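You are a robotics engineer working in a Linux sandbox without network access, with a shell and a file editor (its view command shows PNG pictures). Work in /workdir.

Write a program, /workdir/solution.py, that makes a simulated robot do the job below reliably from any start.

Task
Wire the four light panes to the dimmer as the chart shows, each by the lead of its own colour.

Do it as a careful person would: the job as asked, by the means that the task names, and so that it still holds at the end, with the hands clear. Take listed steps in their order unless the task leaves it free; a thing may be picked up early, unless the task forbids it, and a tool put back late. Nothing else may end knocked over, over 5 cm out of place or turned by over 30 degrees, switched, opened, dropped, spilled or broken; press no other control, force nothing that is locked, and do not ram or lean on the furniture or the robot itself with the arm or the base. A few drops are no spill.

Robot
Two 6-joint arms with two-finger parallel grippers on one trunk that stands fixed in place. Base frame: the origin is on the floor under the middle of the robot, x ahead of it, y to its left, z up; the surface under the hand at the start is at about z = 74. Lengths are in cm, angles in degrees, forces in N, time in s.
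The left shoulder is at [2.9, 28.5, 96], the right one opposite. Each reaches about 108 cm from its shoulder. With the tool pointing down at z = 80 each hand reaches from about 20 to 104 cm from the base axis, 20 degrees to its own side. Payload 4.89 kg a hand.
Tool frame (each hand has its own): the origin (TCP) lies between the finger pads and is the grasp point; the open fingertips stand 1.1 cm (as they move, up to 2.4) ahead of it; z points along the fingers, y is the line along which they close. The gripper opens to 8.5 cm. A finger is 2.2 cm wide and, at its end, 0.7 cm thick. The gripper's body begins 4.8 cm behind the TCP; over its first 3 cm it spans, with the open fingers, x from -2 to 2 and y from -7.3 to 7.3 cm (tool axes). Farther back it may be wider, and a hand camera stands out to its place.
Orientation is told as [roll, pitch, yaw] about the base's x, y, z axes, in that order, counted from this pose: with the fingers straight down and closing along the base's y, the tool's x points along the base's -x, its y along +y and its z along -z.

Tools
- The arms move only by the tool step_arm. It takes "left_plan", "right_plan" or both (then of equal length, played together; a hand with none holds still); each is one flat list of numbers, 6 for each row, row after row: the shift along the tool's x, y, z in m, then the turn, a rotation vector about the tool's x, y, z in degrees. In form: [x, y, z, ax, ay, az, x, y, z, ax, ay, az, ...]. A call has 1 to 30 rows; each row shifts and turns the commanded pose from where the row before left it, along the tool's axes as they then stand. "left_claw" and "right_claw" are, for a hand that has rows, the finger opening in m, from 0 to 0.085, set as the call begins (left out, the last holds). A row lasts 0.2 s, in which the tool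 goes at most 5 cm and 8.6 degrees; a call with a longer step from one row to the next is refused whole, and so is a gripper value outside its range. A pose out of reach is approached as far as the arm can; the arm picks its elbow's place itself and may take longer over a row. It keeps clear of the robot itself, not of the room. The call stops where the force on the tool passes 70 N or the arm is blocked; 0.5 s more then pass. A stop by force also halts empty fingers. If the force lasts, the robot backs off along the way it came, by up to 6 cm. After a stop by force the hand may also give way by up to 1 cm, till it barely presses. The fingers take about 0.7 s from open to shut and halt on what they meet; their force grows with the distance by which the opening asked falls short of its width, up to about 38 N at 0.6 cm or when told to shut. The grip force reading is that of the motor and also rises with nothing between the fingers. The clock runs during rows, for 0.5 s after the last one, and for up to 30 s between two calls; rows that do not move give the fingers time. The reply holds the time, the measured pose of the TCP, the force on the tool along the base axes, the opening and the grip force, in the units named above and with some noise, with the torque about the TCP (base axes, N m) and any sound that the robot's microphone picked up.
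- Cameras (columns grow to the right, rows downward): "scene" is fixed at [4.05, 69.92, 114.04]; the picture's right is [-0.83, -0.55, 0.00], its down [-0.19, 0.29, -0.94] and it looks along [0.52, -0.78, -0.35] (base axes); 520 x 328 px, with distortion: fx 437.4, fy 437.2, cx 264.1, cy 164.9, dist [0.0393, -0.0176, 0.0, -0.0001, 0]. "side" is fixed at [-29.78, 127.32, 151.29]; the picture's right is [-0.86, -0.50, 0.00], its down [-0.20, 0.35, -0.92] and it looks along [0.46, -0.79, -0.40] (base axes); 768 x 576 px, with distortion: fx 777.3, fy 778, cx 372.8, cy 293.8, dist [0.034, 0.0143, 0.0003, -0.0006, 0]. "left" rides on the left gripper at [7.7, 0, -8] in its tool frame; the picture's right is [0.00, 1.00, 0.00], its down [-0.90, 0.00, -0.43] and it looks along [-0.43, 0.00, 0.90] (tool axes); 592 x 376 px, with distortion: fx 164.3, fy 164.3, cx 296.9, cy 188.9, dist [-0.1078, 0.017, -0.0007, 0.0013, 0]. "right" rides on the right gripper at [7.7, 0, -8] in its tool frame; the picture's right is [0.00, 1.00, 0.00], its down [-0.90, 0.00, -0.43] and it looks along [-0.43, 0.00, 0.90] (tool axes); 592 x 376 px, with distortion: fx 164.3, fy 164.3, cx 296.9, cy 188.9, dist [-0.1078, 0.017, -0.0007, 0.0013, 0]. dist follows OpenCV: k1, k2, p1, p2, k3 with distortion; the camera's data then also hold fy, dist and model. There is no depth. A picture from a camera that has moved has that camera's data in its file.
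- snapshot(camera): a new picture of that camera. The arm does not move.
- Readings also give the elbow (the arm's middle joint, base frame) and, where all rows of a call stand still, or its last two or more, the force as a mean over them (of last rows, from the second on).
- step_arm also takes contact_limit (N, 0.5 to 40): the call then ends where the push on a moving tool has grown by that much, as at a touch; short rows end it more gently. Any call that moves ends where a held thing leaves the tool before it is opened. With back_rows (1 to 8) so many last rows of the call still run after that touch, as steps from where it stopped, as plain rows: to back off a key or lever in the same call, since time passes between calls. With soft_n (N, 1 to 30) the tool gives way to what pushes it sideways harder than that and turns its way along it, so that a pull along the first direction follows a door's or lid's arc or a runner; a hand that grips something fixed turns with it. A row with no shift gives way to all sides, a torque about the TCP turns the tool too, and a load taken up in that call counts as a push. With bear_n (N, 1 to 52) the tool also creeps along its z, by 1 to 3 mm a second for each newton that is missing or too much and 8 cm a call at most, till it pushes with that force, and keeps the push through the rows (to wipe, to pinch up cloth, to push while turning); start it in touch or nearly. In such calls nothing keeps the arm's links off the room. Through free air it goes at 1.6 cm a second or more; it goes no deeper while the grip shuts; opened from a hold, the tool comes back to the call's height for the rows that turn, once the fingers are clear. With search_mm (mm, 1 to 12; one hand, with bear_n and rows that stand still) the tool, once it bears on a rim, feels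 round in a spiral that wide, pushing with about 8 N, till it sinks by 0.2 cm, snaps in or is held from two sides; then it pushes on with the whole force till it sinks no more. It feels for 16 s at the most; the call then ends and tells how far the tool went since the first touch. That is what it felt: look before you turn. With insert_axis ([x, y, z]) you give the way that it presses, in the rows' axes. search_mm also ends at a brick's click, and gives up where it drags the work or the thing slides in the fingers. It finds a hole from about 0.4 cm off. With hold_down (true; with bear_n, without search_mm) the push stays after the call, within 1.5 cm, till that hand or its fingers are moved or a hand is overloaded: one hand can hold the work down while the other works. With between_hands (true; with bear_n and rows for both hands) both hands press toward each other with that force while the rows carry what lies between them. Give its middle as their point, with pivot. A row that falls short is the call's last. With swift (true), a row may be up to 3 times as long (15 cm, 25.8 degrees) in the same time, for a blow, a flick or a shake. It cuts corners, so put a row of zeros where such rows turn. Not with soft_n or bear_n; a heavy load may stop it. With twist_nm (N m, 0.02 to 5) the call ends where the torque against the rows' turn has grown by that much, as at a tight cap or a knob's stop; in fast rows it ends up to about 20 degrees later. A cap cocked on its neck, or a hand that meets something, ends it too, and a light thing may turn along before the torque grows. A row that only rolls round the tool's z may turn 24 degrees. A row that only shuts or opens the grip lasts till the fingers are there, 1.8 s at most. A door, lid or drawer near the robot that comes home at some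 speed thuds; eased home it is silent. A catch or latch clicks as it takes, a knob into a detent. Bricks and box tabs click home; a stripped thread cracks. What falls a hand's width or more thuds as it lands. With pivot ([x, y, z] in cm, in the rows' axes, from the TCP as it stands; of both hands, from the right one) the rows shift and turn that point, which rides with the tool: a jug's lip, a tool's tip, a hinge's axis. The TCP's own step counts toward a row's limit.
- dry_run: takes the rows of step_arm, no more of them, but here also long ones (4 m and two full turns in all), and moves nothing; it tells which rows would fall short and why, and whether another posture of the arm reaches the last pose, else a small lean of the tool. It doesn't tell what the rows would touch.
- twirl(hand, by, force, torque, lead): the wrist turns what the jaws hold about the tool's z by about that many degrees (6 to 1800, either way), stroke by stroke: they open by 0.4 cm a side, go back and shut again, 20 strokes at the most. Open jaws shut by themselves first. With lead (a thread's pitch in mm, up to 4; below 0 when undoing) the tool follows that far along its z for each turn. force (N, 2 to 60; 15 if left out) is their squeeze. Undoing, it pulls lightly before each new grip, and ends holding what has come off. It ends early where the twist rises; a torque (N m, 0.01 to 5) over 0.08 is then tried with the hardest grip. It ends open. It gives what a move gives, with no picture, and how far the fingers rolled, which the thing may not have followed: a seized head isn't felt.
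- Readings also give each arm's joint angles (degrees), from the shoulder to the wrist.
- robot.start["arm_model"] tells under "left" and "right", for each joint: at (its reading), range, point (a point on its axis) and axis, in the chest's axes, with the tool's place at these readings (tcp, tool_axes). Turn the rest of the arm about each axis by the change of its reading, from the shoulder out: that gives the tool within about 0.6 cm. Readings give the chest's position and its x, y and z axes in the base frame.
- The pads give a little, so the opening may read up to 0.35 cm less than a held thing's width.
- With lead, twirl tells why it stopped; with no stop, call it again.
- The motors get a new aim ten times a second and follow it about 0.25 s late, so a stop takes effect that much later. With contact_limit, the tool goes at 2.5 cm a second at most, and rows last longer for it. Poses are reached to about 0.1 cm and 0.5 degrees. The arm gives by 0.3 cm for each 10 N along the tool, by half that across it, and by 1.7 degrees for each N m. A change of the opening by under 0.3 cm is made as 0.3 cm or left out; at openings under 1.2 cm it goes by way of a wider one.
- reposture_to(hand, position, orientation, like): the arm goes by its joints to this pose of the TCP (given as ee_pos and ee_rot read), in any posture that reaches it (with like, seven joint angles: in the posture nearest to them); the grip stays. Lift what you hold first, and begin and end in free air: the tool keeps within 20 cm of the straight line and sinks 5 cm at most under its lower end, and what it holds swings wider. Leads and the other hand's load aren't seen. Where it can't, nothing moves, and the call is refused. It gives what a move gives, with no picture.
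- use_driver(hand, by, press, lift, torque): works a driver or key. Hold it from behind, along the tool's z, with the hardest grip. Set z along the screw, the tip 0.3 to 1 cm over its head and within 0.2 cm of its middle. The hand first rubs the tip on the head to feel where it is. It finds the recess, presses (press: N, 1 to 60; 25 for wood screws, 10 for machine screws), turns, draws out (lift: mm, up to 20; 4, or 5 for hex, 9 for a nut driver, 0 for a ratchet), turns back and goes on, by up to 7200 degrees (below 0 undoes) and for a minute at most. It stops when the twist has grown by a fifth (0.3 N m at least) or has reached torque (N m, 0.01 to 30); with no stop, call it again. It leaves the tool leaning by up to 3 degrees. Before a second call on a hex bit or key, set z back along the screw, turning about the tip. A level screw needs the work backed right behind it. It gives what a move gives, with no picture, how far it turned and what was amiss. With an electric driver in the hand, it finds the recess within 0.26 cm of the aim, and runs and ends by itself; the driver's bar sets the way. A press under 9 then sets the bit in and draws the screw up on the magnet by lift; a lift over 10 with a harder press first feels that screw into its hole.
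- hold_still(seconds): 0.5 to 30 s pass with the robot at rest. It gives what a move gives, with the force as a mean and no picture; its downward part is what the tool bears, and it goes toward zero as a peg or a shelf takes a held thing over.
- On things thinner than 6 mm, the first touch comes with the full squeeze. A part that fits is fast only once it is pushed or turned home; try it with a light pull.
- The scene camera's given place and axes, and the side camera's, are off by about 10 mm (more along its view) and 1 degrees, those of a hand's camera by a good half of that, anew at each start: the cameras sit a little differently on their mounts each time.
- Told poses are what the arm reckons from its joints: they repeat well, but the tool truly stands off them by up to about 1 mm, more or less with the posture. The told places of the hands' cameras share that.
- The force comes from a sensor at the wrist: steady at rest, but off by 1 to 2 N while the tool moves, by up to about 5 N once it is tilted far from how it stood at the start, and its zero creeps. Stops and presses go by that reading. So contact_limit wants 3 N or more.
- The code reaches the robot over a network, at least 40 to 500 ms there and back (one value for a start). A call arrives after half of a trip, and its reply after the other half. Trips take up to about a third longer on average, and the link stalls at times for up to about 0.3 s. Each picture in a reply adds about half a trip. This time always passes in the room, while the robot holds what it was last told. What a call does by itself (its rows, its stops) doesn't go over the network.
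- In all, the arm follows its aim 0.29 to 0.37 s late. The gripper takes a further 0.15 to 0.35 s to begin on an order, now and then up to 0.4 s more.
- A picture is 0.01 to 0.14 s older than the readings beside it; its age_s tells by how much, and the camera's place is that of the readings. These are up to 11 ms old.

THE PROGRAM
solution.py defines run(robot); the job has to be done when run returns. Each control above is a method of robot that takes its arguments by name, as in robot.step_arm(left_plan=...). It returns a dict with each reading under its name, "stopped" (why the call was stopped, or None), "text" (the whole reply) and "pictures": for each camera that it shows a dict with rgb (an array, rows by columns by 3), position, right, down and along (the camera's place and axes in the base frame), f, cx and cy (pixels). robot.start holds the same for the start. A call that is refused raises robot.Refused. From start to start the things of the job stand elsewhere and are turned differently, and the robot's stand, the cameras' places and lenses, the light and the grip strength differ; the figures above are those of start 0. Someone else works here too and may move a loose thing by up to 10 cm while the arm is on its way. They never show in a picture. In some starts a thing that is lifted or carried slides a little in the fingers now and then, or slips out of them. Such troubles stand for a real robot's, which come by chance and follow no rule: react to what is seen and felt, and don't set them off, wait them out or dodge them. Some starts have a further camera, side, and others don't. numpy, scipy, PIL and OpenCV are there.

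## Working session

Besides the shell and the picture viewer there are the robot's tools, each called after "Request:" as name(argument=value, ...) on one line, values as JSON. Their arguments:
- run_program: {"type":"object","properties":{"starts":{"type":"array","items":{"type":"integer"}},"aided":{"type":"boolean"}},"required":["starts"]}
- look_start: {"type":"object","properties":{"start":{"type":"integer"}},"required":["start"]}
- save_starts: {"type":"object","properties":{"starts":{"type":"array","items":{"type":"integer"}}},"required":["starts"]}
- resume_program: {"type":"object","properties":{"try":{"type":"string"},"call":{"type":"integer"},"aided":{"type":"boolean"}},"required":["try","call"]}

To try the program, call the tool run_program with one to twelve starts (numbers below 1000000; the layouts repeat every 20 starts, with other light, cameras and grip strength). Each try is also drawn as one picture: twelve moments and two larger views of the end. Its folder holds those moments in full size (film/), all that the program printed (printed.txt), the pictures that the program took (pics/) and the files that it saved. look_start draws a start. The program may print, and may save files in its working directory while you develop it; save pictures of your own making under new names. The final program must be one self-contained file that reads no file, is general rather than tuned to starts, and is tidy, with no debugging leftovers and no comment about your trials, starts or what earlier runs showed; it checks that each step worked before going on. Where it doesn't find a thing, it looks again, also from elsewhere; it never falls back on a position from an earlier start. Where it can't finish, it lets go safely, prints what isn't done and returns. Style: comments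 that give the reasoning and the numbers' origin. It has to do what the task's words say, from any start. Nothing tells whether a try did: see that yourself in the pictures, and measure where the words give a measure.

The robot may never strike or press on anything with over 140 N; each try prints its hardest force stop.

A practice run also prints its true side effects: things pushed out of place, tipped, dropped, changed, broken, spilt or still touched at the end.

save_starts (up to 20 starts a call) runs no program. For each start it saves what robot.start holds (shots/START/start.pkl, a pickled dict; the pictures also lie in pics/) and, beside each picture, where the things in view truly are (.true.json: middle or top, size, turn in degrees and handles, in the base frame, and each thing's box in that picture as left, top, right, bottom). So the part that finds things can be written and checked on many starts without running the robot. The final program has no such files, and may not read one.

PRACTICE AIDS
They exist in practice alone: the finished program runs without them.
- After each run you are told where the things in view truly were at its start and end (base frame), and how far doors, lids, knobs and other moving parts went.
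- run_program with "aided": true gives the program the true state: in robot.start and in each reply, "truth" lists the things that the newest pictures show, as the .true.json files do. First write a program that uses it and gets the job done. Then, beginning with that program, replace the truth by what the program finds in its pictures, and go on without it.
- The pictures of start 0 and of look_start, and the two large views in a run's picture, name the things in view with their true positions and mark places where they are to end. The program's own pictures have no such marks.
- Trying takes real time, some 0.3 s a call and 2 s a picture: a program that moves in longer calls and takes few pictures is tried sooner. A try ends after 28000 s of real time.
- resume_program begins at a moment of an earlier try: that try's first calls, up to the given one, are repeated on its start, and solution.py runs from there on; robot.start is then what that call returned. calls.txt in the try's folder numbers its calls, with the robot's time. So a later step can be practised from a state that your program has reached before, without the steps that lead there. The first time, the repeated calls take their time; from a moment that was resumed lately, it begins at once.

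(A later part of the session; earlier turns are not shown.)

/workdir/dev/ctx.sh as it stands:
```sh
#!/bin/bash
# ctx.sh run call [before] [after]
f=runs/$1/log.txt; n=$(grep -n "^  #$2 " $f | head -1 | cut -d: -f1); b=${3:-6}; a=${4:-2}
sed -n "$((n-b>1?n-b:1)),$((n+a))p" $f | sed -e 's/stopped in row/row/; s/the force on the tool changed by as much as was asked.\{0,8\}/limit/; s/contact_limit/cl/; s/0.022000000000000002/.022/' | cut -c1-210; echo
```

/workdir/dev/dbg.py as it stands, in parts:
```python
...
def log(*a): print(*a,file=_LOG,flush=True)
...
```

```bash
cd /workdir; dev/ctx.sh 024_start19 185 20 2 | cut -c1-150 | grep "cl': 11"; dev/ctx.sh 024_start19 137 12 0 | cut -c1-200; python - <<'E'
import sys,re,glob,os,cv2,numpy as np
T=[]
for run,cs in (('024_start19',(134,136,145,151)),('024_start14',(196,198,207,213))):
    fs=[f for f in sorted(glob.glob(f'/workdir/runs/{run}/pics/*.png'),key=lambda f:int(os.path.basename(f).split('_')[0])) if not os.path.basename(f).startswith('000') and ('left' in f or 'right' in f)]
    calls=[int(m.group(1)) for m in re.finditer(r'#(\d+) snap',open(f'/workdir/runs/{run}/log.txt').read())]
    R=[]
    for c in cs:
        k=int(np.argmin(np.abs(np.array(calls)-c))); im=cv2.imread(fs[k])[130:300,237:357]
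        im=cv2.resize(im,None,fx=3,fy=3,interpolation=cv2.INTER_CUBIC); cv2.putText(im,f'#{calls[k]}',(3,14),0,.5,(0,255,255),1); R.append(im)
    T.append(np.hstack(R))
cv2.imwrite('/tmp/a.png',np.vstack(T))
E
```

```text
  #167 t407/426 R 13r [50.82,12.87,80.66] [0.2,0.2,-0.3] F[-2.9,0.3,-1.4] g1.08 {'cl': 11} STOP row 8 (right hand): limit lF[-2,2,43]
  #171 t413/433 R 13r [50.81,13.19,80.29] [-0.1,0.0,-0.2] F[-2.7,-0.3,-0.3] g1.08 {'cl': 11} STOP row 9 (right hand): limit lF[-2,2,43]
  #174 t417/439 R 13r [50.80,12.60,79.97] [-0.3,0.1,-0.3] F[-2.8,0.0,0.6] g1.08 {'cl': 11} STOP row 8 (right hand): limit lF[-3,2,43]
  #177 t421/444 R 13r [50.82,12.68,80.24] [-0.2,0.0,-0.3] F[-3.0,0.2,-1.1] g1.08 {'cl': 11} STOP row 8 (right hand): limit lF[-3,1,44]
  #181 t429/453 R 13r [50.81,13.19,79.95] [-0.4,0.4,-0.2] F[-1.6,0.1,-1.2] g1.08 {'cl': 11} STOP row 8 (right hand): limit lF[-2,2,43]
  #184 t433/459 R 14r [51.17,12.95,79.58] [0.1,0.4,0.3] F[-2.1,1.1,-1.5] g1.08 {'cl': 11} STOP row 11 (right hand): limit lF[-2,2,44]
< pairings ((Plug(green [43.47,-19.01,74.55] h75 s0.96) white 1) (Plug(green [38.85,-17.78,74.55] h75 s0.96) green 0))
< pairings ((Plug(blue [33.18,-7.13,74.55] h86 s0.98) red 1) (Plug(blue [28.42,-7.00,74.55] h87 s0.98) white 2))
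< grasp_for Grasp(right amber [39.26,-12.34] h-106 s0.97 to=('green', 1) [39.33,-12.10,76.47] [0,0,-106] o2.2) Plug(amber [39.26,-12.34,74.55] h-106 s0.97)
< choose Grasp(right amber [39.26,-12.34] h-106 s0.97 to=('green', 1) [39.33,-12.10,76.47] [0,0,-106] o2.2) 
> take (Grasp(right amber [39.26,-12.34] h-106 s0.97 to=('green', 1) [39.33,-12.10,76.47] [0,0,-106] o2.2))
  #132 t340/344 L 12r [35.88,38.05,117.90] [-0.1,0.0,-0.2] F[0.1,0.0,0.3] g0.0 {'left_claw': 0.0} 
  #133 t344/346 R 16r [39.32,-12.08,84.93] [0.1,0.0,-106.8] F[-0.5,-0.1,-0.7] g2.23 {'right_claw': 0.022} 
  #134 snap right
< aim Grasp(right amber [39.27,-12.45] h-106 s0.97 to=('green', 1) [39.35,-12.21,76.47] [0,0,-106] o2.2) 
  #135 t347/349 R 3r [39.35,-12.18,80.52] [0.0,-0.1,-106.3] F[0.0,0.1,0.0] g2.23 {'cl': 6} 
  #136 snap right
< aim Grasp(right amber [39.24,-12.39] h-108 s0.98 to=('green', 1) [39.32,-12.15,76.47] [0,0,-108] o2.2) 
  #137 t350/350 R 2r [39.35,-12.18,77.23] [0.0,-0.1,-108.2] F[0.2,0.1,0.3] g2.23 {'cl': 6} 
```

View /tmp/a.png

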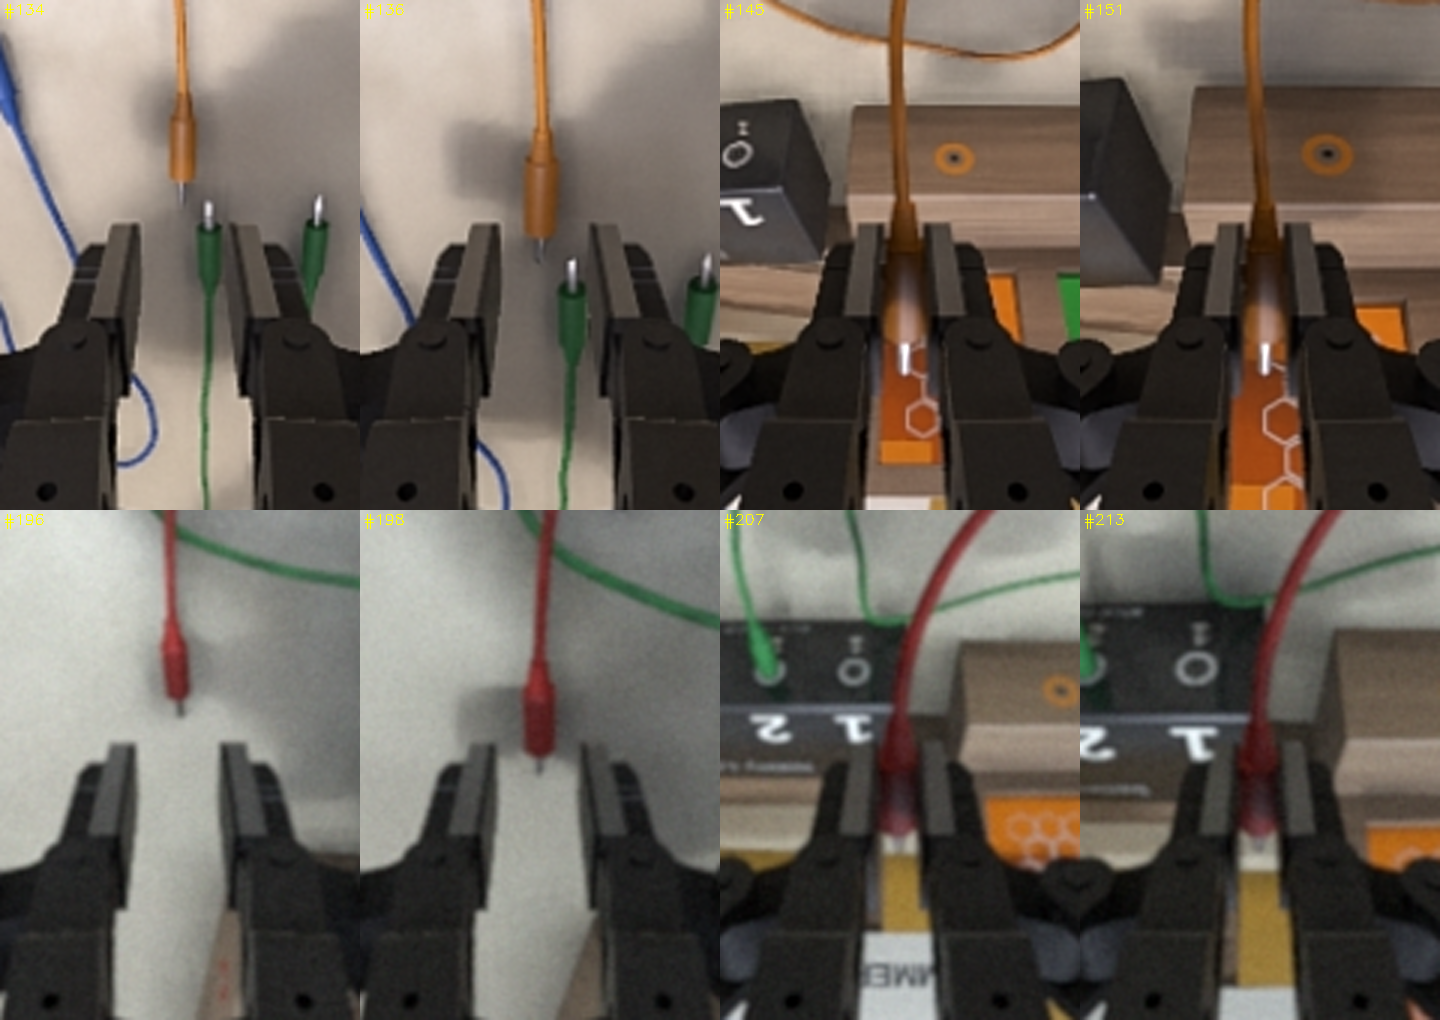

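```bash
cd /workdir; dev/ctx.sh 024_start6 383 26 112 | cut -c1-170 | grep -v "follow_box\|snap left$\|snap right$\|pairings"
```

```text
  #368 t767/833 R 8r [46.93,-13.44,97.97] [0.0,0.1,0.1] F[-0.1,-0.6,-1.3] g8.48 {'right_claw': 0.085} 
  #369 t770/834 L 8r [47.01,14.59,97.98] [0.0,0.0,0.0] F[-0.9,-0.1,-1.3] g8.53 {'left_claw': 0.085} 
< grasp_for Grasp(right blue [42.75,5.78] h120 s0.93 to=('red', 1) [42.87,5.57,76.47] [0,0,120] o2.2) Plug(blue [42.75,5.78,74.55] h120 s0.93)
< choose Grasp(right blue [42.75,5.78] h120 s0.93 to=('red', 1) [42.87,5.57,76.47] [0,0,120] o2.2) 
> take (Grasp(right blue [42.75,5.78] h120 s0.93 to=('red', 1) [42.87,5.57,76.47] [0,0,120] o2.2))
  #372 t776/841 L 11r [35.95,37.92,117.93] [0.0,0.2,0.0] F[-0.2,-0.1,-1.2] g0.0 {'left_claw': 0.0} 
  #373 t780/844 R 17r [42.97,5.62,85.07] [0.3,0.0,119.7] F[-0.4,-0.2,0.1] g2.25 {'right_claw': 0.022} 
< aim Grasp(right blue [42.65,5.96] h120 s0.93 to=('red', 1) [42.77,5.74,76.47] [0,0,120] o2.2) 
  #375 t784/846 R 3r [42.78,5.66,80.46] [-0.1,0.2,119.7] F[-0.6,-0.3,-0.2] g2.25 {'cl': 6} 
< aim Grasp(right blue [42.65,5.96] h120 s0.92 to=('red', 1) [42.77,5.74,76.47] [0,0,120] o2.2) 
  #377 t786/849 R 2r [42.78,5.81,77.25] [-0.1,-0.1,120.0] F[-0.1,-0.4,-0.4] g2.25 {'cl': 6} 
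  #378 t788/849 R 4r [42.77,5.84,76.51] [-0.2,-0.1,120.0] F[-0.3,-0.8,-0.1] g2.25 {'cl': 4} 
  #379 t789/851 R 1r [42.77,5.84,76.50] [-0.2,-0.1,120.5] F[-0.2,-0.8,0.2] g1.07 {'right_claw': 0.0} 
> plug_in (Box(red [57.16,-23.34,78.27] -7.5 []) 1)
  #380 t796/866 R 9r [43.36,-1.31,86.07] [0.0,-6.0,94.8] F[-0.1,-0.2,-0.5] g1.07 {'cl': 4.5} 
  #381 t800/875 R 5r [44.04,-8.22,87.16] [-0.2,-12.1,69.2] F[0.3,1.2,-0.7] g1.07 {'cl': 4.5} 
  #382 t802/880 R 4r [44.21,-9.10,87.27] [0.0,-13.3,65.9] F[1.4,2.1,-1.7] g1.07 {'cl': 4.5} STOP row 2 (right hand): limit
  #383 t803/884 R 4r [43.43,-3.03,86.37] [-0.1,-7.5,88.6] F[-0.4,-0.6,-0.5] g1.07  
! TROUBLE in carry : a cord holds the hand back
! TROUBLE in plug_in : a cord holds the hand back
  #384 t804/886 L 3r [35.97,37.93,118.00] [0.0,0.2,0.0] F[0.4,0.0,-1.3] g0.0 {'left_claw': 0.0} 
> put_down ()
  #385 t806/889 R 1r [43.50,-3.03,85.09] [-0.1,0.3,88.5] F[-0.8,-0.5,-0.2] g1.07 {'cl': 4.5} 
  #386 t810/897 R 4r [43.47,-2.97,77.60] [0.1,-0.2,88.5] F[-1.0,0.0,0.1] g1.07 {'cl': 4.5} 
  #387 t811/900 R 6r [43.48,-3.06,77.38] [0.1,-0.1,88.5] F[0.2,-0.6,1.4] g1.07 {'cl': 4} STOP row 5 (right hand): limit
  #388 t813/902 R 1r [43.49,-3.09,77.50] [0.1,0.0,88.6] F[0.5,-1.6,2.0] g2.12 {'right_claw': 0.022} 
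  #389 t814/905 R 2r [43.38,-3.01,84.84] [0.0,-0.2,88.5] F[-0.5,0.0,-0.9] g2.16  
> look_over ((47 14 24))
  #390 t819/909 R 20r [41.96,-13.39,91.04] [-0.1,-40.2,0.3] F[-2.2,2.1,-0.4] g8.53 {'right_claw': 0.085} 
  #391 t822/910 L 12r [41.89,14.63,90.98] [0.0,-40.0,0.1] F[-0.2,0.8,-1.0] g8.53 {'left_claw': 0.085} 
  #394 t826/915 R 8r [46.98,-13.46,97.99] [-0.1,0.3,-0.3] F[-0.9,-0.5,-0.6] g8.53 {'right_claw': 0.085} 
  #395 t829/915 L 8r [46.98,14.57,98.04] [-0.1,-0.1,0.0] F[-0.1,0.9,-1.0] g8.53 {'left_claw': 0.085} 
< grasp_for Grasp(right red [39.31,-10.93] h-45 s0.52 to=None [36.89,-8.48,76.47] [0,0,-45] o2.2 CORD) Plug(red [40.01,-10.73,74.55] h-33 s0.52)
< choose Grasp(right red [39.31,-10.93] h-45 s0.52 to=None [36.89,-8.48,76.47] [0,0,-45] o2.2 CORD) 
> take (Grasp(right red [39.31,-10.93] h-45 s0.52 to=None [36.89,-8.48,76.47] [0,0,-45] o2.2 CORD))
  #398 t835/923 L 11r [36.08,37.95,118.05] [0.0,0.0,-0.1] F[-0.2,-0.1,-0.9] g0.0 {'left_claw': 0.0} 
  #399 t838/924 R 8r [36.96,-8.54,84.93] [0.0,-0.2,-45.3] F[-0.4,-0.2,-0.1] g2.21 {'right_claw': 0.022} 
  #400 t842/925 R 3r [36.86,-8.48,77.33] [0.0,-0.2,-45.3] F[-0.5,-0.3,0.3] g2.21 {'cl': 6} 
  #401 t844/926 R 5r [36.89,-8.49,76.46] [0.3,0.3,-45.3] F[-1.1,-0.5,0.0] g2.21 {'cl': 4} 
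  #402 t845/928 R 1r [36.88,-8.49,76.47] [0.3,0.3,-45.8] F[-0.9,-0.9,-0.1] g0.27 {'right_claw': 0.0} 
  #403 t846/931 L 3r [36.05,38.07,118.03] [0.0,0.0,-0.1] F[0.3,0.1,-0.7] g0.0 {'left_claw': 0.0} 
> put_down ()
  #404 t853/946 R 13r [36.40,-7.60,85.00] [0.3,0.2,-45.8] F[0.6,-1.0,-0.2] g0.27 {'cl': 4.5} STOP row 7 (right hand): limit
  #405 t855/950 R 3r [36.84,-8.54,81.62] [0.3,0.3,-45.8] F[-0.7,-0.7,0.2] g0.27  
! TROUBLE in carry : a cord holds the hand back
  #406 t857/956 R 3r [36.84,-8.54,77.61] [-0.1,-0.1,-45.8] F[-0.7,-0.7,0.1] g0.27 {'cl': 4.5} 
  #407 t859/959 R 6r [36.85,-8.54,76.64] [-0.1,-0.1,-45.8] F[-0.4,-0.7,0.5] g0.27 {'cl': 4} 
  #408 t861/961 R 1r [36.85,-8.54,76.64] [-0.1,-0.1,-45.8] F[-0.3,-0.7,0.5] g2.16 {'right_claw': 0.022} 
  #409 t862/962 R 3r [36.79,-8.55,85.00] [0.0,-0.1,-45.8] F[-1.0,-0.6,-0.2] g2.16  
> look_over ((47 14 24))
  #410 t866/964 R 13r [41.95,-13.39,91.00] [-0.1,-39.9,0.1] F[-1.9,1.0,-0.9] g8.53 {'right_claw': 0.085} 
  #411 t869/965 L 12r [41.83,14.61,90.97] [-0.1,-39.9,0.2] F[-0.2,0.3,-0.9] g8.48 {'left_claw': 0.085} 
  #414 t873/971 R 8r [47.02,-13.37,97.98] [0.2,0.0,0.1] F[-1.1,-0.4,-0.4] g8.53 {'right_claw': 0.085} 
  #415 t876/972 L 8r [46.99,14.48,98.00] [0.0,-0.2,0.0] F[-0.2,0.3,-0.6] g8.48 {'left_claw': 0.085} 
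> press_again (Box(red [56.97,-23.29,78.27] -7.5 [0]) 0)
  #418 t880/976 R 11r [36.04,-38.01,118.02] [0.0,0.1,0.1] F[-0.6,-0.6,-0.3] g0.0 {'right_claw': 0.0} 
  #419 t883/977 L 11r [46.70,-16.76,87.98] [-0.1,0.0,-7.5] F[0.1,0.7,-0.6] g2.25 {'left_claw': 0.022} 
> hold_box (Box(red [56.97,-23.29,78.27] -7.5 []) 0)
  #420 t888/980 R 14r [57.69,-29.26,85.62] [-8.3,-32.5,49.7] F[-2.0,0.8,0.5] g0.0 {'right_claw': 0.0} 
  #421 t889/981 R 1r [57.67,-29.26,83.44] [-7.8,-32.8,49.5] F[-1.4,0.8,0.3] g0.0 {'cl': 6} 
  #422 t891/982 R 8r [57.69,-29.28,83.28] [-7.8,-32.8,49.4] F[-1.4,0.6,0.2] g0.0 {'cl': 4} STOP row 3 (right hand): limit
  #423 t892/983 R 5r [57.64,-29.30,83.23] [-8.5,-33.7,50.0] F[-7.9,2.0,44.0] g0.0 {'bear_n': 45.0, 'hold_down': True, 'insert_axis': [0.538, 0.118, 0.835]} 
< hold_box 0.00 
  #424 t894/984 L 5r [55.19,-17.90,83.24] [-0.2,0.0,-7.5] F[-0.2,0.6,-0.3] g2.25 {'left_claw': 0.022}  rF[-8,3,46]
  #425 t896/986 L 7r [55.18,-17.88,80.12] [0.3,0.1,-7.5] F[0.6,0.1,0.0] g2.25 {'cl': 6}  rF[-8,2,46]
  #426 t898/987 L 1r [55.21,-17.92,80.10] [0.3,0.0,-7.5] F[-0.3,0.5,0.0] g1.07 {'left_claw': 0.0}  rF[-8,2,46]
> push_home (Box(red [56.97,-23.29,78.27] -7.5 []) 0)
  #427 t899/988 L 3r [55.22,-17.92,80.11] [0.4,0.3,-7.5] F[-3.5,2.0,0.1] g1.07   rF[-8,2,46]
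  #428 t901/990 L 3r [55.24,-17.90,80.09] [0.1,0.0,-7.5] F[-8.5,2.1,1.0] g1.07   rF[-7,3,46]
  #429 t902/991 L 3r [55.32,-17.92,80.09] [0.4,0.1,-7.4] F[-11.8,4.1,0.6] g1.07   rF[-7,2,46]
  #430 t904/992 L 3r [55.33,-17.92,80.09] [0.4,0.3,-7.5] F[-15.3,4.7,1.0] g1.07   rF[-7,2,45]
  #431 t905/994 L 2r [55.29,-17.89,80.03] [0.3,-1.2,-7.5] F[-15.2,4.2,1.5] g1.07   rF[-7,2,45]
  #432 t906/996 L 3r [55.40,-17.94,80.10] [0.3,1.2,-7.5] F[-17.3,4.6,1.7] g1.07   rF[-6,3,45]
  #433 t908/998 L 3r [55.38,-17.83,80.03] [0.0,0.3,-9.0] F[-13.7,3.9,0.2] g1.07   rF[-6,2,45]
  #434 t909/999 L 3r [55.39,-17.88,80.02] [0.4,0.0,-7.7] F[-17.1,3.6,1.2] g1.07   rF[-6,3,45]
  #435 t910/1001 L 2r [55.38,-17.95,80.04] [0.4,-0.1,-6.3] F[-18.4,5.8,1.7] g1.07   rF[-6,2,45]
  #436 t912/1003 L 4r [55.35,-17.88,79.95] [0.4,-2.4,-7.5] F[-13.9,2.1,0.3] g1.07   rF[-6,3,45]
  #437 t914/1005 L 4r [55.44,-17.90,80.06] [0.4,-0.2,-7.4] F[-17.6,4.3,1.5] g1.07   rF[-5,3,45]
  #438 t915/1007 L 3r [55.54,-17.88,80.15] [0.1,2.4,-7.6] F[-13.1,1.6,-0.7] g1.07   rF[-6,3,45]
  #439 t916/1009 L 3r [55.49,-17.91,80.04] [0.6,0.4,-7.4] F[-17.5,5.2,0.8] g1.07   rF[-5,3,45]
  #440 t918/1010 L 3r [55.53,-17.79,80.00] [-0.1,-0.1,-9.6] F[-15.8,3.8,0.6] g1.07   rF[-4,3,45]
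  #441 t919/1012 L 3r [55.51,-17.97,80.00] [0.3,0.0,-5.5] F[-15.0,3.1,1.0] g1.07   rF[-4,3,45]
  #442 t921/1015 L 3r [55.71,-17.91,80.03] [0.4,-2.3,-7.5] F[-15.4,4.8,1.6] g1.07   rF[-2,2,44]
  #443 t923/1017 L 5r [55.87,-17.90,80.12] [0.3,2.0,-7.7] F[-15.9,1.9,-0.8] g1.07   rF[-2,3,44]
  #444 t924/1019 L 3r [55.86,-17.85,80.07] [0.4,0.4,-9.1] F[-19.9,4.5,1.6] g1.07   rF[-2,3,44]
  #445 t926/1021 L 3r [55.87,-17.95,80.04] [0.3,0.0,-5.8] F[-16.9,3.3,-0.4] g1.07   rF[-2,3,44]
  #446 t927/1024 L 3r [56.01,-17.89,80.03] [0.0,-2.2,-7.5] F[-17.3,2.7,0.9] g1.07   rF[-1,3,44]
  #447 t929/1026 L 5r [56.19,-17.95,80.13] [0.8,1.8,-7.4] F[-18.1,3.8,0.3] g1.07   rF[-0,3,44]
  #448 t930/1028 L 3r [56.37,-17.84,80.04] [-0.1,0.4,-9.5] F[-18.6,2.7,0.8] g1.07   rF[1,4,43]
  #449 t932/1031 L 4r [56.57,-18.02,80.06] [0.5,0.0,-6.0] F[-17.8,5.1,-0.4] g1.07   rF[2,4,43]
  #450 t934/1033 L 5r [56.58,-18.03,80.06] [0.4,0.0,-6.0] F[-17.6,4.7,-0.1] g1.07   rF[2,4,43]
  #451 t936/1036 L 7r [56.36,-17.95,80.06] [0.1,-1.4,-6.8] F[9.5,-3.9,-0.6] g1.07   rF[-0,4,45]
  #452 t939/1042 L 12r [52.54,-17.47,80.22] [0.2,-1.1,-6.6] F[0.6,0.9,-0.7] g1.07   heard: pop rF[0,4,44]
! TROUBLE in push_home : the plug did not latch
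! TROUBLE in press_again : the plug did not latch
  #453 t940/1044 R 3r [57.78,-29.19,85.97] [-8.2,-32.6,49.8] F[-1.6,0.8,-0.7] g0.0  
  #454 t944/1047 R 14r [36.16,-38.08,118.07] [-0.2,0.1,0.0] F[-0.3,-0.2,-0.4] g0.0 {'right_claw': 0.0} 
> put_down ()
  #455 t957/1072 L 14r [42.53,-25.47,77.67] [0.0,-0.2,-7.1] F[0.3,0.9,-0.6] g1.07 {'cl': 4.5} 
  #456 t959/1076 L 6r [42.61,-25.46,76.59] [0.0,-0.1,-6.5] F[-0.1,0.5,-0.3] g1.07 {'cl': 4} 
  #457 t961/1078 L 1r [42.62,-25.46,76.59] [-0.2,0.3,-6.5] F[-0.1,0.9,-0.1] g2.25 {'left_claw': 0.022} 
  #458 t962/1079 L 3r [42.59,-25.44,84.93] [-0.2,0.3,-6.5] F[0.0,0.3,-0.8] g2.25  
> look_over ((47 14 24))
  #459 t967/1082 L 14r [41.72,14.55,91.19] [0.5,-40.0,-0.1] F[0.1,0.1,-1.1] g8.48 {'left_claw': 0.085} 
  #460 t970/1083 R 12r [41.80,-13.32,91.10] [0.4,-39.8,-0.5] F[-2.2,0.7,-0.1] g8.53 {'right_claw': 0.085} 
  #463 t975/1088 L 8r [47.04,14.69,98.01] [-0.4,-0.1,-0.1] F[0.0,0.2,-0.9] g8.48 {'left_claw': 0.085} 
  #464 t977/1089 R 8r [47.03,-13.28,98.02] [0.1,-0.1,0.2] F[-0.6,-0.7,-0.7] g8.53 {'right_claw': 0.085} 
< grasp_for Grasp(left red [44.52,-28.25] h-21 s0.93 to=('red', 0) [44.29,-28.16,76.47] [0,0,-21] o2.2) Plug(red [44.52,-28.25,74.55] h-21 s0.93)
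```

```bash
cd /workdir; grep -n "Box(red\|heard\|^> take" runs/024_start6/log.txt | cut -c1-150 | sed -n 1,48p
```

```text
43:< follow_box True Box(red [57.12,-23.33,78.26] -7.6 [])
55:> take (Grasp(left green [47.43,-5.96] h81 s0.96 to=('green', 0) [47.39,-6.21,76.47] [0,0,81] o2.2))
100:  #79 t157/190 L 3r [58.83,30.81,80.16] [0.0,-0.1,-13.4] F[-14.4,4.0,0.5] g1.07   heard: snap rF[-7,-5,44]
111:< follow_box True Box(red [57.13,-23.33,78.27] -7.6 [])
122:> take (Grasp(right green [52.65,-4.44] h-66 s0.96 to=None [51.03,-0.73,76.47] [0,0,-66] o2.2 CORD))
140:< follow_box True Box(red [57.17,-23.35,78.24] -7.9 [])
151:> take (Grasp(left green [40.72,-2.97] h-86 s0.97 to=('white', 1) [40.70,-2.72,76.47] [0,0,-86] o2.2))
193:  #143 t295/339 L 4r [56.64,3.07,80.23] [-0.1,-0.3,-5.2] F[-9.8,1.2,0.2] g1.07   heard: snap rF[-8,-4,44]
204:< follow_box True Box(red [57.12,-23.35,78.26] -7.6 [])
214:> take (Grasp(left red [45.57,12.74] h-88 s0.91 to=None [45.54,13.74,76.47] [0,0,-88] o2.2))
234:< follow_box True Box(red [57.13,-23.31,78.26] -7.5 [])
244:> take (Grasp(left red [45.45,18.36] h-82 s0.91 to=('red', 0) [45.42,18.61,76.47] [0,0,-82] o2.2))
255:> plug_in (Box(red [57.13,-23.31,78.26] -7.5 []) 0)
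262:< follow_box True Box(red [57.15,-23.29,78.27] -7.5 [])
263:> hold_box (Box(red [57.15,-23.29,78.27] -7.5 []) 0)
271:> find_hole (Box(red [57.13,-23.28,78.28] -7.5 []) 0 0.00)
279:> push_home (Box(red [57.13,-23.28,78.28] -7.5 []) 0)
286:  #208 t441/496 L 3r [56.48,-18.06,80.12] [-0.3,0.8,-7.6] F[-8.5,0.7,-1.7] g1.07   heard: snap rF[-4,3,45]
297:< follow_box True Box(red [57.07,-23.29,78.27] -7.5 [0])
307:> take (Grasp(left red [54.63,9.36] h-9 s0.98 to=('white', 0) [54.38,9.40,76.47] [0,0,-9] o2.2))
346:  #251 t522/578 L 3r [56.98,7.65,80.15] [-0.3,1.1,-4.8] F[-7.3,-0.7,-1.2] g1.07   heard: snap rF[-10,-4,45]
357:< follow_box True Box(red [57.12,-23.32,78.27] -7.5 [0])
366:> take (Grasp(right amber [37.71,12.69] h-84 s0.94 to=('green', 1) [37.68,12.93,76.47] [0,0,-84] o2.2))
407:  #296 t608/661 R 3r [56.42,20.86,80.18] [0.4,-0.3,-13.2] F[-9.0,2.7,-0.4] g1.07   heard: snap lF[-10,-4,45]
418:< follow_box True Box(red [57.12,-23.29,78.27] -7.5 [0])
427:> take (Grasp(right amber [34.63,12.82] h-88 s0.97 to=('white', 3) [34.62,13.07,76.47] [0,0,-88] o2.2))
468:  #341 t700/757 R 2r [55.55,-6.50,80.08] [12.0,-1.5,-5.1] F[-9.1,0.0,0.5] g1.07   heard: snap lF[-10,6,44]
479:< follow_box True Box(red [57.10,-23.29,78.27] -7.5 [0])
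487:> take (Grasp(right blue [43.34,5.29] h107 s0.68 to=None [46.89,-6.17,76.47] [0,0,-73] o2.2 CORD))
505:< follow_box True Box(red [57.16,-23.34,78.27] -7.5 [0])
514:> take (Grasp(right blue [42.75,5.78] h120 s0.93 to=('red', 1) [42.87,5.57,76.47] [0,0,120] o2.2))
525:> plug_in (Box(red [57.16,-23.34,78.27] -7.5 []) 1)
545:< follow_box True Box(red [57.12,-23.31,78.27] -7.5 [])
553:> take (Grasp(right red [39.31,-10.93] h-45 s0.52 to=None [36.89,-8.48,76.47] [0,0,-45] o2.2 CORD))
574:< follow_box True Box(red [56.97,-23.29,78.27] -7.5 [])
580:> press_again (Box(red [56.97,-23.29,78.27] -7.5 [0]) 0)
583:> hold_box (Box(red [56.97,-23.29,78.27] -7.5 []) 0)
592:> push_home (Box(red [56.97,-23.29,78.27] -7.5 []) 0)
618:  #452 t939/1042 L 12r [52.54,-17.47,80.22] [0.2,-1.1,-6.6] F[0.6,0.9,-0.7] g1.07   heard: pop rF[0,4,44]
634:< follow_box True Box(red [57.58,-23.24,78.25] -10.3 [])
643:> take (Grasp(left red [44.52,-28.25] h-21 s0.93 to=('red', 0) [44.29,-28.16,76.47] [0,0,-21] o2.2))
654:> plug_in (Box(red [57.58,-23.24,78.25] -10.3 []) 0)
661:< follow_box True Box(red [57.57,-23.22,78.27] -10.4 [])
662:> hold_box (Box(red [57.57,-23.22,78.27] -10.4 []) 0)
670:> find_hole (Box(red [57.59,-23.20,78.28] -10.4 []) 0 0.00)
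678:> push_home (Box(red [57.59,-23.20,78.28] -10.4 []) 0)
684:  #499 t1043/1171 L 2r [57.03,-17.90,80.09] [-0.2,-1.7,-10.5] F[-8.9,1.5,0.6] g1.07   heard: snap rF[-5,3,44]
695:< follow_box True Box(red [57.56,-23.24,78.27] -10.4 [0])
```

```bash
cd /workdir; cat src/d_plugs.py
```

```text
# ---------------------------------------------------------------- plugs and the chart

# How well things fit a plug's outline: a plug in plain view by over 0.85; one that is partly covered,
# two cords side by side, or a brass nut, by under 0.8.
CLEAR_PLUG, SURE_PLUG = 0.8, 0.9


class Plug:
    """A loose plug: the middle of its body, and the heading of its pin."""

    def __init__(self, colour, middle, heading, score):
        self.colour, self.middle, self.heading, self.score = colour, middle, heading, score


def plug_outline(view, middle, heading, step):
    """A plug's coloured parts as this camera sees them, laid into the level plane through its axis."""
    along, aside = np.meshgrid(np.arange(-3.0, 2.61, step), np.arange(-1.3, 1.31, step), indexing="ij")
    sight = view.place - middle
    slant_along, slant_aside = sight @ unit(heading) / sight[2], sight @ unit(heading + 90) / sight[2]
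    outline = np.zeros(along.shape, np.float32)
    rear = -BODY_LENGTH / 2
    for start, end, radius in ((rear, -rear, PLUG_RADIUS), (rear - RELIEF_LENGTH, rear, 0.3), (-9.0, rear, 0.15)):
        # The sight line is within `radius` of the axis between the heights mid - half and mid + half.
        k = 1 + slant_aside ** 2
        mid, half = -aside * slant_aside / k, np.sqrt(np.maximum(radius ** 2 * k - aside ** 2, 0)) / k
        at, spread = along + mid * slant_along, half * abs(slant_along)
        outline[(half > 0) & (at + spread > start) & (at - spread < end)] = 1
    pixel = np.linalg.norm(sight) / view.picture["f"]
    return cv2.GaussianBlur(outline, (0, 0), 0.8 * pixel / step)


def fit_plug(view, colour, middle, headings, reach, step=0.1):
    """The plug that best explains the picture within `reach` of `middle`, with one of these headings."""
    best = Plug(colour, middle, 0.0, 0.0)
    n = int(round(reach / step))
    for heading in headings:
        outline = plug_outline(view, middle, heading, step)
        along, aside = np.meshgrid(-3.0 + step * np.arange(-n, outline.shape[0] + n),
                                   -1.3 + step * np.arange(-n, outline.shape[1] + n), indexing="ij")
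        pixels = view.project(middle + along[..., None] * unit(heading) + aside[..., None] * unit(heading + 90))
        patch = view.sample(view.feature(colour), pixels)
        # The shape has to agree, and there must be about a plug's worth of colour; a cord has a third of it.
        amount = cv2.matchTemplate(patch, outline, cv2.TM_CCORR) / (outline ** 2).sum()
        fit = cv2.matchTemplate(patch, outline, cv2.TM_CCOEFF_NORMED) * np.minimum(amount / 0.45, 1)
        i, j = np.unravel_index(np.argmax(fit), fit.shape)
        if fit[i, j] > best.score:
            place = middle + step * ((i - n) * unit(heading) + (j - n) * unit(heading + 90))
            best = Plug(colour, place, wrap(heading), float(fit[i, j]))
    return best


def hidden_by_boxes(view, points, boxes):
    """Which of these points near the table lie in or behind a box or a seated plug, as the camera sees it."""
    hidden = np.zeros(points.shape[:-1], bool)
    sight = view.place - points
    sight = sight / sight[..., 2:]
    for box in boxes:
        blocks = [(-0.1, BOX_DEPTH + 25, 0.0, box.width / 2, height) for height in (0.0, 2.0, 4.0, 6.0)]
        blocks += [(-BODY_LENGTH - RELIEF_LENGTH, 0.0, box.offsets[index], 0.8, SOCKET_HEIGHT - PLUG_RADIUS)
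                   for index in box.plugged]
        for front, back, left, half_width, height in blocks:
            local = points + height * sight - box.at(0.0, left)
            behind, aside = local @ unit(box.yaw), local @ unit(box.yaw + 90)
            hidden |= (behind > front) & (behind < back) & (np.abs(aside) < half_width)
    return hidden


def find_plugs(view, colour, boxes):
    """All that may be a loose plug of this colour, as far from the camera as a plug is some pixels wide."""
    step = 0.15
    x, y = np.meshgrid(*(np.arange(c - 36, c + 36, step) for c in view.place[:2]), indexing="ij")
    points = np.stack([x, y, np.full_like(x, TABLE_Z + PLUG_RADIUS)], -1)
    pixels = view.project(points)
    usable = view.shows(pixels, View.FREE_ROWS + 15) & ~hidden_by_boxes(view, points, boxes)
    # Blurring by a plug's radius leaves a plug much stronger than a cord.
    thick = cv2.GaussianBlur(view.sample(view.feature(colour), pixels) * usable, (0, 0), PLUG_RADIUS / step)
    peaks = np.argwhere((thick == cv2.dilate(thick, np.ones((11, 11)))) & (thick > max(0.2, 0.55 * thick.max())))
    plugs = []
    for i, j in sorted(peaks, key=lambda peak: -thick[tuple(peak)])[:8]:
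        plug = fit_plug(view, colour, points[i, j], np.arange(0, 360, 12), 0.9)
        plug = fit_plug(view, colour, plug.middle, plug.heading + np.arange(-9, 10, 1.5), 0.25, 0.05)
        if plug.score > 0.4:
            plugs.append(plug)
    return distinct(plugs)


def distinct(plugs):
    """The plugs by falling score, without the weaker of two at one place."""
    kept = []
    for plug in sorted(plugs, key=lambda p: -p.score):
        if all(np.linalg.norm(plug.middle - other.middle) > 1.3 for other in kept):
            kept.append(plug)
    return kept


def loose_plugs(views, colour, boxes):
    """The plugs of this colour that lie on the table, the clearest first. A cord that hangs near a camera
    may look as thick as a plug, but another camera then sees nothing at that place on the table."""
    plugs = []
    for view in views:
        for plug in find_plugs(view, colour, boxes):
            fits = [fit_plug(other, colour, plug.middle, [plug.heading], 0.5) for other in views
                    if other.shows(other.project(plug.middle)) and not hidden_by_boxes(other, plug.middle, boxes)]
            if len(fits) > 1:
                middle, score = np.mean([fit.middle for fit in fits], axis=0), np.mean([fit.score for fit in fits])
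                plugs.append(Plug(colour, middle, plug.heading, score))
    return distinct(plugs)


def plug_in_socket(view, box, index, colour):
    """Whether this picture shows a plug of this colour in the socket, be it home or part way in."""
    # From 1.5 to 2.5 cm in front of the socket there is the plug's body in either case.
    points = np.array([[box.at(-out, box.offsets[index] + aside) for out in (1.5, 2.0, 2.5)] for aside in (-0.3, 0, 0.3)])
    # A plug there gives over 0.47, the wood behind an empty socket under 0.35.
    return np.median(view.sample(view.feature(colour), view.project(points))) > 0.42


def runs_under(view, box, colour):
    """Where a cord of this colour crosses the table right up to the box's front, or None."""
    out, left = np.meshgrid(np.arange(0.4, 2.0, 0.15), np.arange(-box.width / 2 - 0.2, box.width / 2 + 0.3, 0.1), indexing="ij")
    points = box.at(-out[..., None], left[..., None], 0.15 - SOCKET_HEIGHT)
    strip = view.sample(cv2.dilate(view.feature(colour), np.ones((2, 2))), view.project(points) + 0.5)
    # Each line along the front has to meet it. A cord gives over 0.24, bare table under 0.12.
    return points[0, strip[0].argmax()] if strip.max(1).min() > 0.17 else None


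class Cords:
    """The cords within `reach` of `centre`, but for the end of `plug`, as maps: those on the table and those
    above it. A point in space holds a cord only if all the pictures show one there."""

    STEP = 0.15

    def __init__(self, views, boxes, centre, reach, plug=None):
        self.corner = centre[:2] - reach
        span = np.arange(0, 2 * reach, self.STEP)
        heights = np.arange(0.15, SOCKET_HEIGHT + 0.3, 0.3)     # no cord hangs higher than the sockets
        z, x, y = np.meshgrid(TABLE_Z + heights, self.corner[0] + span, self.corner[1] + span, indexing="ij")
        points = np.stack([x, y, z], -1).reshape(-1, len(span), 3)
        witnesses, denied = np.zeros(points.shape[:2], int), np.zeros(points.shape[:2], bool)
        votes = {colour: witnesses.copy() for colour in COLOURS}
        for view in views:
            pixels, sight = view.project(points), view.place - points
            # A picture tells nothing where a box is in the line of sight: the wood passes for red or amber.
            behind = points - sight * (points[..., 2:] - TABLE_Z) / sight[..., 2:]
            tells = view.shows(pixels) & ~hidden_by_boxes(view, behind, boxes)
            # Widening the cords by a pixel allows for the cameras' errors.
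            seen = {colour: view.sample(cv2.dilate(view.feature(colour), np.ones((2, 2))), pixels + 0.5) > 0.22 for colour in COLOURS}
            witnesses += tells
            denied |= tells & ~np.any(list(seen.values()), axis=0)
            if plug:
                across = np.cross(sight, unit(plug.heading))
                own = np.abs(((points - plug.middle) * across).sum(-1)) < (PLUG_RADIUS + 0.4) * np.linalg.norm(across, axis=-1)
            for colour in COLOURS:
                if plug and abs(wrap(COLOURS[colour][0] - COLOURS[plug.colour][0])) < 45:   # a plug's rim may take a near hue
                    seen[colour] &= ~own
                votes[colour] += tells & seen[colour]
        # In some of the pictures another cord may lie in front, so the colour goes by the majority.
        filled = {colour: (~denied & (2 * count > witnesses)).reshape(z.shape) for colour, count in votes.items()}
        self.places = np.stack([x[0], y[0]], -1)
        self.low = {colour: cells[0] for colour, cells in filled.items()}
        # One picture alone cannot tell heights; and seen from two, a cord on the table blurs up to about 1 cm.
        self.high = {colour: (cells & (witnesses.reshape(z.shape) > 1))[heights > 1.0].any(0) for colour, cells in filled.items()}
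        self.all = {colour: cells[0] | (cells & (witnesses.reshape(z.shape) > 2)).any(0) for colour, cells in filled.items()}

    def under(self, place, yaw, half_length, half_width, but=None):
        """About how many cm of cord lie on the table in this rectangle, and how many hang over it; but for one colour."""
        along, aside = np.meshgrid(np.arange(-half_length, half_length, 0.1), np.arange(-half_width, half_width, 0.1))
        points = place[:2] + along[..., None] * unit(yaw)[:2] + aside[..., None] * unit(yaw + 90)[:2]
        i, j = np.clip(np.round((points - self.corner) / self.STEP).astype(int), 0, len(self.places) - 1).T
        covered = (np.any([cells[i, j] for colour, cells in layer.items() if colour != but], axis=0) for layer in (self.low, self.high))
        return [cells.sum() * 0.1 ** 2 / 0.6 for cells in covered]      # a cord maps 0.6 cm wide

    def stretches(self, plug):
        """Places where the cord that leaves this plug lies on the table, each as (middle, heading towards
        the plug, length of cord to the plug, scatter in cm about a straight line)."""
        own = self.all[plug.colour]
        # A front spreads from the plug along the cord, over the gaps that crossing cords leave in its map.
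        reached = np.linalg.norm(self.places - plug.middle[:2], axis=-1) < 2.4
        way, length = cv2.dilate(own.astype(np.uint8), np.ones((7, 7))) > 0, np.where(reached, 0.0, np.inf)
        for far in np.arange(2.4, 14.0, self.STEP):
            front = (cv2.dilate(reached.astype(np.uint8), np.ones((3, 3))) > 0) & way & ~reached
            length[front], reached = far, reached | front
        places, lengths = self.places[own], length[own]
        for place, far in zip(places[::12], lengths[::12]):
            near = np.linalg.norm(places - place, axis=1) < 1.8
            if 3.4 < far < 12 and near.sum() > 40:
                middle = places[near].mean(0)
                spreads, directions = np.linalg.eigh(np.cov(places[near].T))
                dx, dy = directions[:, 1] * np.sign((places[near][np.argmin(lengths[near])] - middle) @ directions[:, 1])
                yield np.array([*middle, TABLE_Z]), np.degrees(np.arctan2(dy, dx)), far, np.sqrt(spreads[0])


def read_chart(view, dimmer):
    """The colours for the dimmer's sockets 1 to 4, or None. The chart's rows name these sockets in
    turn, and each has a patch of its colour: four patches in an evenly spaced column."""
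    step = 0.15
    up, left = np.meshgrid(np.arange(38.0, -4.0, -step), np.arange(36.0, -36.0, -step), indexing="ij")
    # The chart stands some 24 cm behind the dimmer's front; the limits below allow for a third more or less.
    pixels = view.project(dimmer.middle + np.stack([np.full_like(up, 24.0), left, up], -1))
    patches = []
    for colour in COLOURS:
        mask = ((view.sample(view.feature(colour), pixels) > 0.45) & view.shows(pixels)).astype(np.uint8)
        _, _, stats, centres = cv2.connectedComponentsWithStats(cv2.morphologyEx(mask, cv2.MORPH_OPEN, np.ones((9, 9))))
        patches.append([(colour, step * centre) for size, centre in zip(step * stats[1:, 2:4], centres[1:])
                        if size.max() < 5.0])
    best = (0.7, None)
    for column in itertools.product(*(found[:8] for found in patches)):
        column = sorted(column, key=lambda patch: patch[1][1])
        steps = np.diff([centre for _, centre in column], axis=0)
        drift, pitch = steps.mean(0)
        unevenness = np.abs(steps - steps.mean(0)).max()
        if 2.5 < pitch < 7.0 and abs(drift) < pitch / 2 and unevenness < best[0]:
            best = (unevenness, [colour for colour, _ in column])
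    return best[1]
```

```bash
cd /workdir; cat dev/rp.py; cat src/b_view.py | sed -n 1,90p; grep -n "def match_ring" -A28 src/c_rings.py
```

```text
# rebuilds calibrated views of a run from its pictures
exec(open('/workdir/dev/lib.py').read())
import json,os,re
def pic(f):
    j=json.load(open(f[:-4]+'.json')); j['rgb']=cv2.imread(f)[...,::-1].copy(); return j
def load_run(run):
    fs=[f for f in sorted(glob.glob(f'/workdir/runs/{run}/pics/*.png'),key=lambda f:int(os.path.basename(f).split('_')[0])) if not os.path.basename(f).startswith('000') and ('left' in f or 'right' in f)]
    calls=[int(m.group(1)) for m in re.finditer(r'#(\d+) snap',open(f'/workdir/runs/{run}/log.txt').read())]
    assert len(calls)==len(fs),(len(calls),len(fs))
    cams={h:Camera() for h in HANDS}
    V=[View(pic(f),cams['left' if 'left' in f else 'right']) for f in fs]
    for v,c,f in zip(V,calls,fs): v.call=c; v.file=f
    L=open(f'/workdir/runs/{run}/log.txt').read()
    n=len(re.findall(r'#\d+ snap',L[:L.index('< calibrate True')]))
    boxes=find_boxes(V[2:4]); 
    for reach in (2.0,.6): adjust(sight_rings(V[2:n],boxes,reach),boxes,[c.mount for c in cams.values()])
    # look_overs
    out=[]
    for m in re.finditer(r'#(\d+) snap left\n  #\d+ snap right\n((?:< follow_box.*\n){3})(?:.*\n){2}  #(\d+) snap left',L):
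        a,b=int(m.group(1)),int(m.group(3)); bs=[]
        for bx,l in zip(boxes,m.group(2).splitlines()):
            g=re.search(r'Box\((\w+) \[(.*?)\] (\S+) \[(.*)\]',l); k=[x for x in boxes if x.kinds[0]==g.group(1)][0]
            B=Box(k.kinds,eval(g.group(2)),float(g.group(3)))
            for i in eval('['+g.group(4)+']'): B.plugged[i]=['red','green','blue','amber'][i] if B.is_dimmer else B.kinds[i]
            bs.append(B)
        out.append(([v for v in V if v.call in (a,a+1,b,b+1)],bs))
    return out
def looks(run):
    for vs,bs,*rest in pickle.load(open(f'/workdir/runs/{run}/looks.pkl','rb')):
        views=[]
        for f,call,mount,white in vs:
            if isinstance(f,int): f=[g for g in sorted(glob.glob(f'/workdir/runs/{run}/pics/*.png'),key=lambda f:int(os.path.basename(f).split('_')[0])) if not os.path.basename(g).startswith('000') and ('left' in g or 'right' in g)][f]
            c=Camera(); c.mount[:]=mount; c.white=white; v=View(pic(f),c); v.call=call; views.append(v)
        boxes=[]
        for k,m,y,pl in bs: b=Box(k,m,y); b.plugged=dict(pl); boxes.append(b)
        yield (views,boxes,*rest)

# ---------------------------------------------------------------- pictures

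class Camera:
    """What is learnt about a hand camera: the error of its told mount (shift and turn in its own
    axes), and the colour in which it sees the bare table."""

    def __init__(self):
        self.mount = np.zeros(6)
        self.white = None


class View:
    """One picture of a hand camera."""

    FREE_ROWS = 200     # the gripper fills the picture from about here down

    def __init__(self, picture, camera):
        self.picture, self.camera = picture, camera
        self.axes = np.array([picture["right"], picture["down"], picture["along"]], float)
        self.told_place = np.array(picture["position"], float)
        self.rgb = np.asarray(picture["rgb"], np.float32)
        self._features = {}
        if camera.white is None:
            camera.white = self.table_colour()

    @property
    def place(self):
        return self.told_place + self.camera.mount[:3] @ self.axes

    def project(self, points):
        """Pixels (column, row) of points; those behind or far beside the lens get -1000."""
        mount = self.camera.mount
        turn = Rotation.from_rotvec(mount[3:], degrees=True).as_matrix()
        q = ((points - self.told_place) @ self.axes.T - mount[:3]) @ turn
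        depth = np.maximum(q[..., 2], 0.5)
        x, y = q[..., 0] / depth, q[..., 1] / depth
        k1, k2, p1, p2, k3 = self.picture["dist"]
        r2 = x * x + y * y
        gain = 1 + r2 * (k1 + r2 * (k2 + r2 * k3))
        column = self.picture["f"] * (x * gain + 2 * p1 * x * y + p2 * (r2 + 2 * x * x)) + self.picture["cx"]
        row = self.picture["fy"] * (y * gain + p1 * (r2 + 2 * y * y) + 2 * p2 * x * y) + self.picture["cy"]
        return np.where(((q[..., 2] > 0.5) & (r2 < 7))[..., None], np.stack([column, row], -1), -1000.0)

    def shows(self, pixels, rows=FREE_ROWS):
        return ((pixels[..., 0] > 1) & (pixels[..., 0] < self.rgb.shape[1] - 2)
                & (pixels[..., 1] > 1) & (pixels[..., 1] < rows))

    @staticmethod
    def sample(image, pixels):
        """The image's values at a two-dimensional array of pixels."""
        return cv2.remap(image, pixels.astype(np.float32), None, cv2.INTER_LINEAR)

    def table_colour(self):
        """Dividing by this cancels the camera's brightness and cast. A camera's first picture is mostly
        bare table, so the median of the lighter half leaves out leads, boxes and shadows."""
        x, y = np.meshgrid(np.arange(26.0, 56.0, 0.7), np.arange(-36.0, 36.0, 0.7))
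        pixels = self.project(np.stack([x, y, np.full_like(x, TABLE_Z)], -1))
        seen = self.sample(self.rgb, pixels)[self.shows(pixels)]
        light = seen.sum(1)
        return np.median(seen[light >= np.median(light)], axis=0)

    def chroma(self):
        """Each pixel's chroma as a complex number whose angle is the hue; shade leaves it unchanged."""
        if "chroma" not in self._features:
            r, g, b = np.moveaxis(self.rgb / self.camera.white, -1, 0)
            total = r + g + b + 0.1     # the 0.1 keeps the grain of black areas from counting as colour
            self._features["chroma"] = ((r - g) + 1.155j * ((r + g) / 2 - b)) / total
        return self._features["chroma"]

    def feature(self, kind):
        """How much each pixel is of this kind ("white" or a colour): about 0 for no, 1 for yes."""
        if kind not in self._features:
            if kind == "white":
                image = (self.rgb / self.camera.white).mean(-1)
            else:
                hue, usual = COLOURS[kind]
                chroma = self.chroma() * np.exp(-1j * np.radians(hue))
                # Red and amber are only 32 degrees apart, so their share falls to nothing 22 degrees off.
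                strict = 2.5 if kind in ("red", "amber") else 1.0
                image = np.clip((chroma.real - strict * np.maximum(np.abs(chroma.imag) - 0.015, 0)) / usual, 0, 1.2)
            self._features[kind] = image.astype(np.float32)
        return self._features[kind]

69:def match_ring(view, kind, centre, yaw, reach):
70-    """The pixel of the empty ring within `reach` of `centre`, or None."""
71-    step = 0.04
72-    inner, outer = ring_radii(kind)
73-    half = int((outer + 0.35) / step)
74-    radius = step * np.hypot(*np.mgrid[-half:half + 1, -half:half + 1])
75-    pixel = np.linalg.norm(centre - view.place) / view.picture["f"]
76-    template = cv2.GaussianBlur(((radius > inner) & (radius < outer)).astype(np.float32), (0, 0), 0.7 * pixel / step)
77-    n = half + int(reach / step)
78-    down, aside = step * np.mgrid[-n:n + 1, -n:n + 1]
79-    pixels = view.project(centre + aside[..., None] * unit(yaw + 90) - down[..., None] * UP)
80-    fit = cv2.matchTemplate(view.sample(ring_image(view, kind), pixels), template, cv2.TM_CCOEFF_NORMED)
81-    i, j = np.unravel_index(np.argmax(fit), fit.shape)
82-    whole = view.shows(pixels[i:i + 2 * half + 1:half, j:j + 2 * half + 1:half], View.FREE_ROWS + 15).all()
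83-    if fit[i, j] < 0.7 or not whole or not (0 < i < len(fit) - 1 and 0 < j < len(fit) - 1):
84-        return None
85-    di, dj = ((a - c) / (2 * (a - 2 * b + c)) for a, b, c in (fit[i - 1:i + 2, j], fit[i, j - 1:j + 2]))
86-    return view.project(centre + step * ((j + dj + half - n) * unit(yaw + 90) - (i + di + half - n) * UP))
87-
88-
89-def search_box(view, kinds, known=None, maps=None):
90-    """The best fitting pose of a box with these rings, as (score, Box). A `known` box is looked for, with its
91-    plugs, only 13 cm round its last place: nobody moves a thing by more than 10. `maps` keeps the work done."""
92-    dx, dy = 0.25, 0.12     # the view is less sharp in depth
93-    xs, ys = np.arange(38.0, 78.0, dx), np.arange(-52.0, 52.0, dy)
94-    maps = {} if maps is None else maps
95-    box = Box(kinds, [0, 0, TABLE_Z + SOCKET_HEIGHT], 0.0)
96-    keys = [(kind, known and known.plugged.get(index)) for index, kind in enumerate(kinds)]
97-    for key in set(keys) - set(maps):
```

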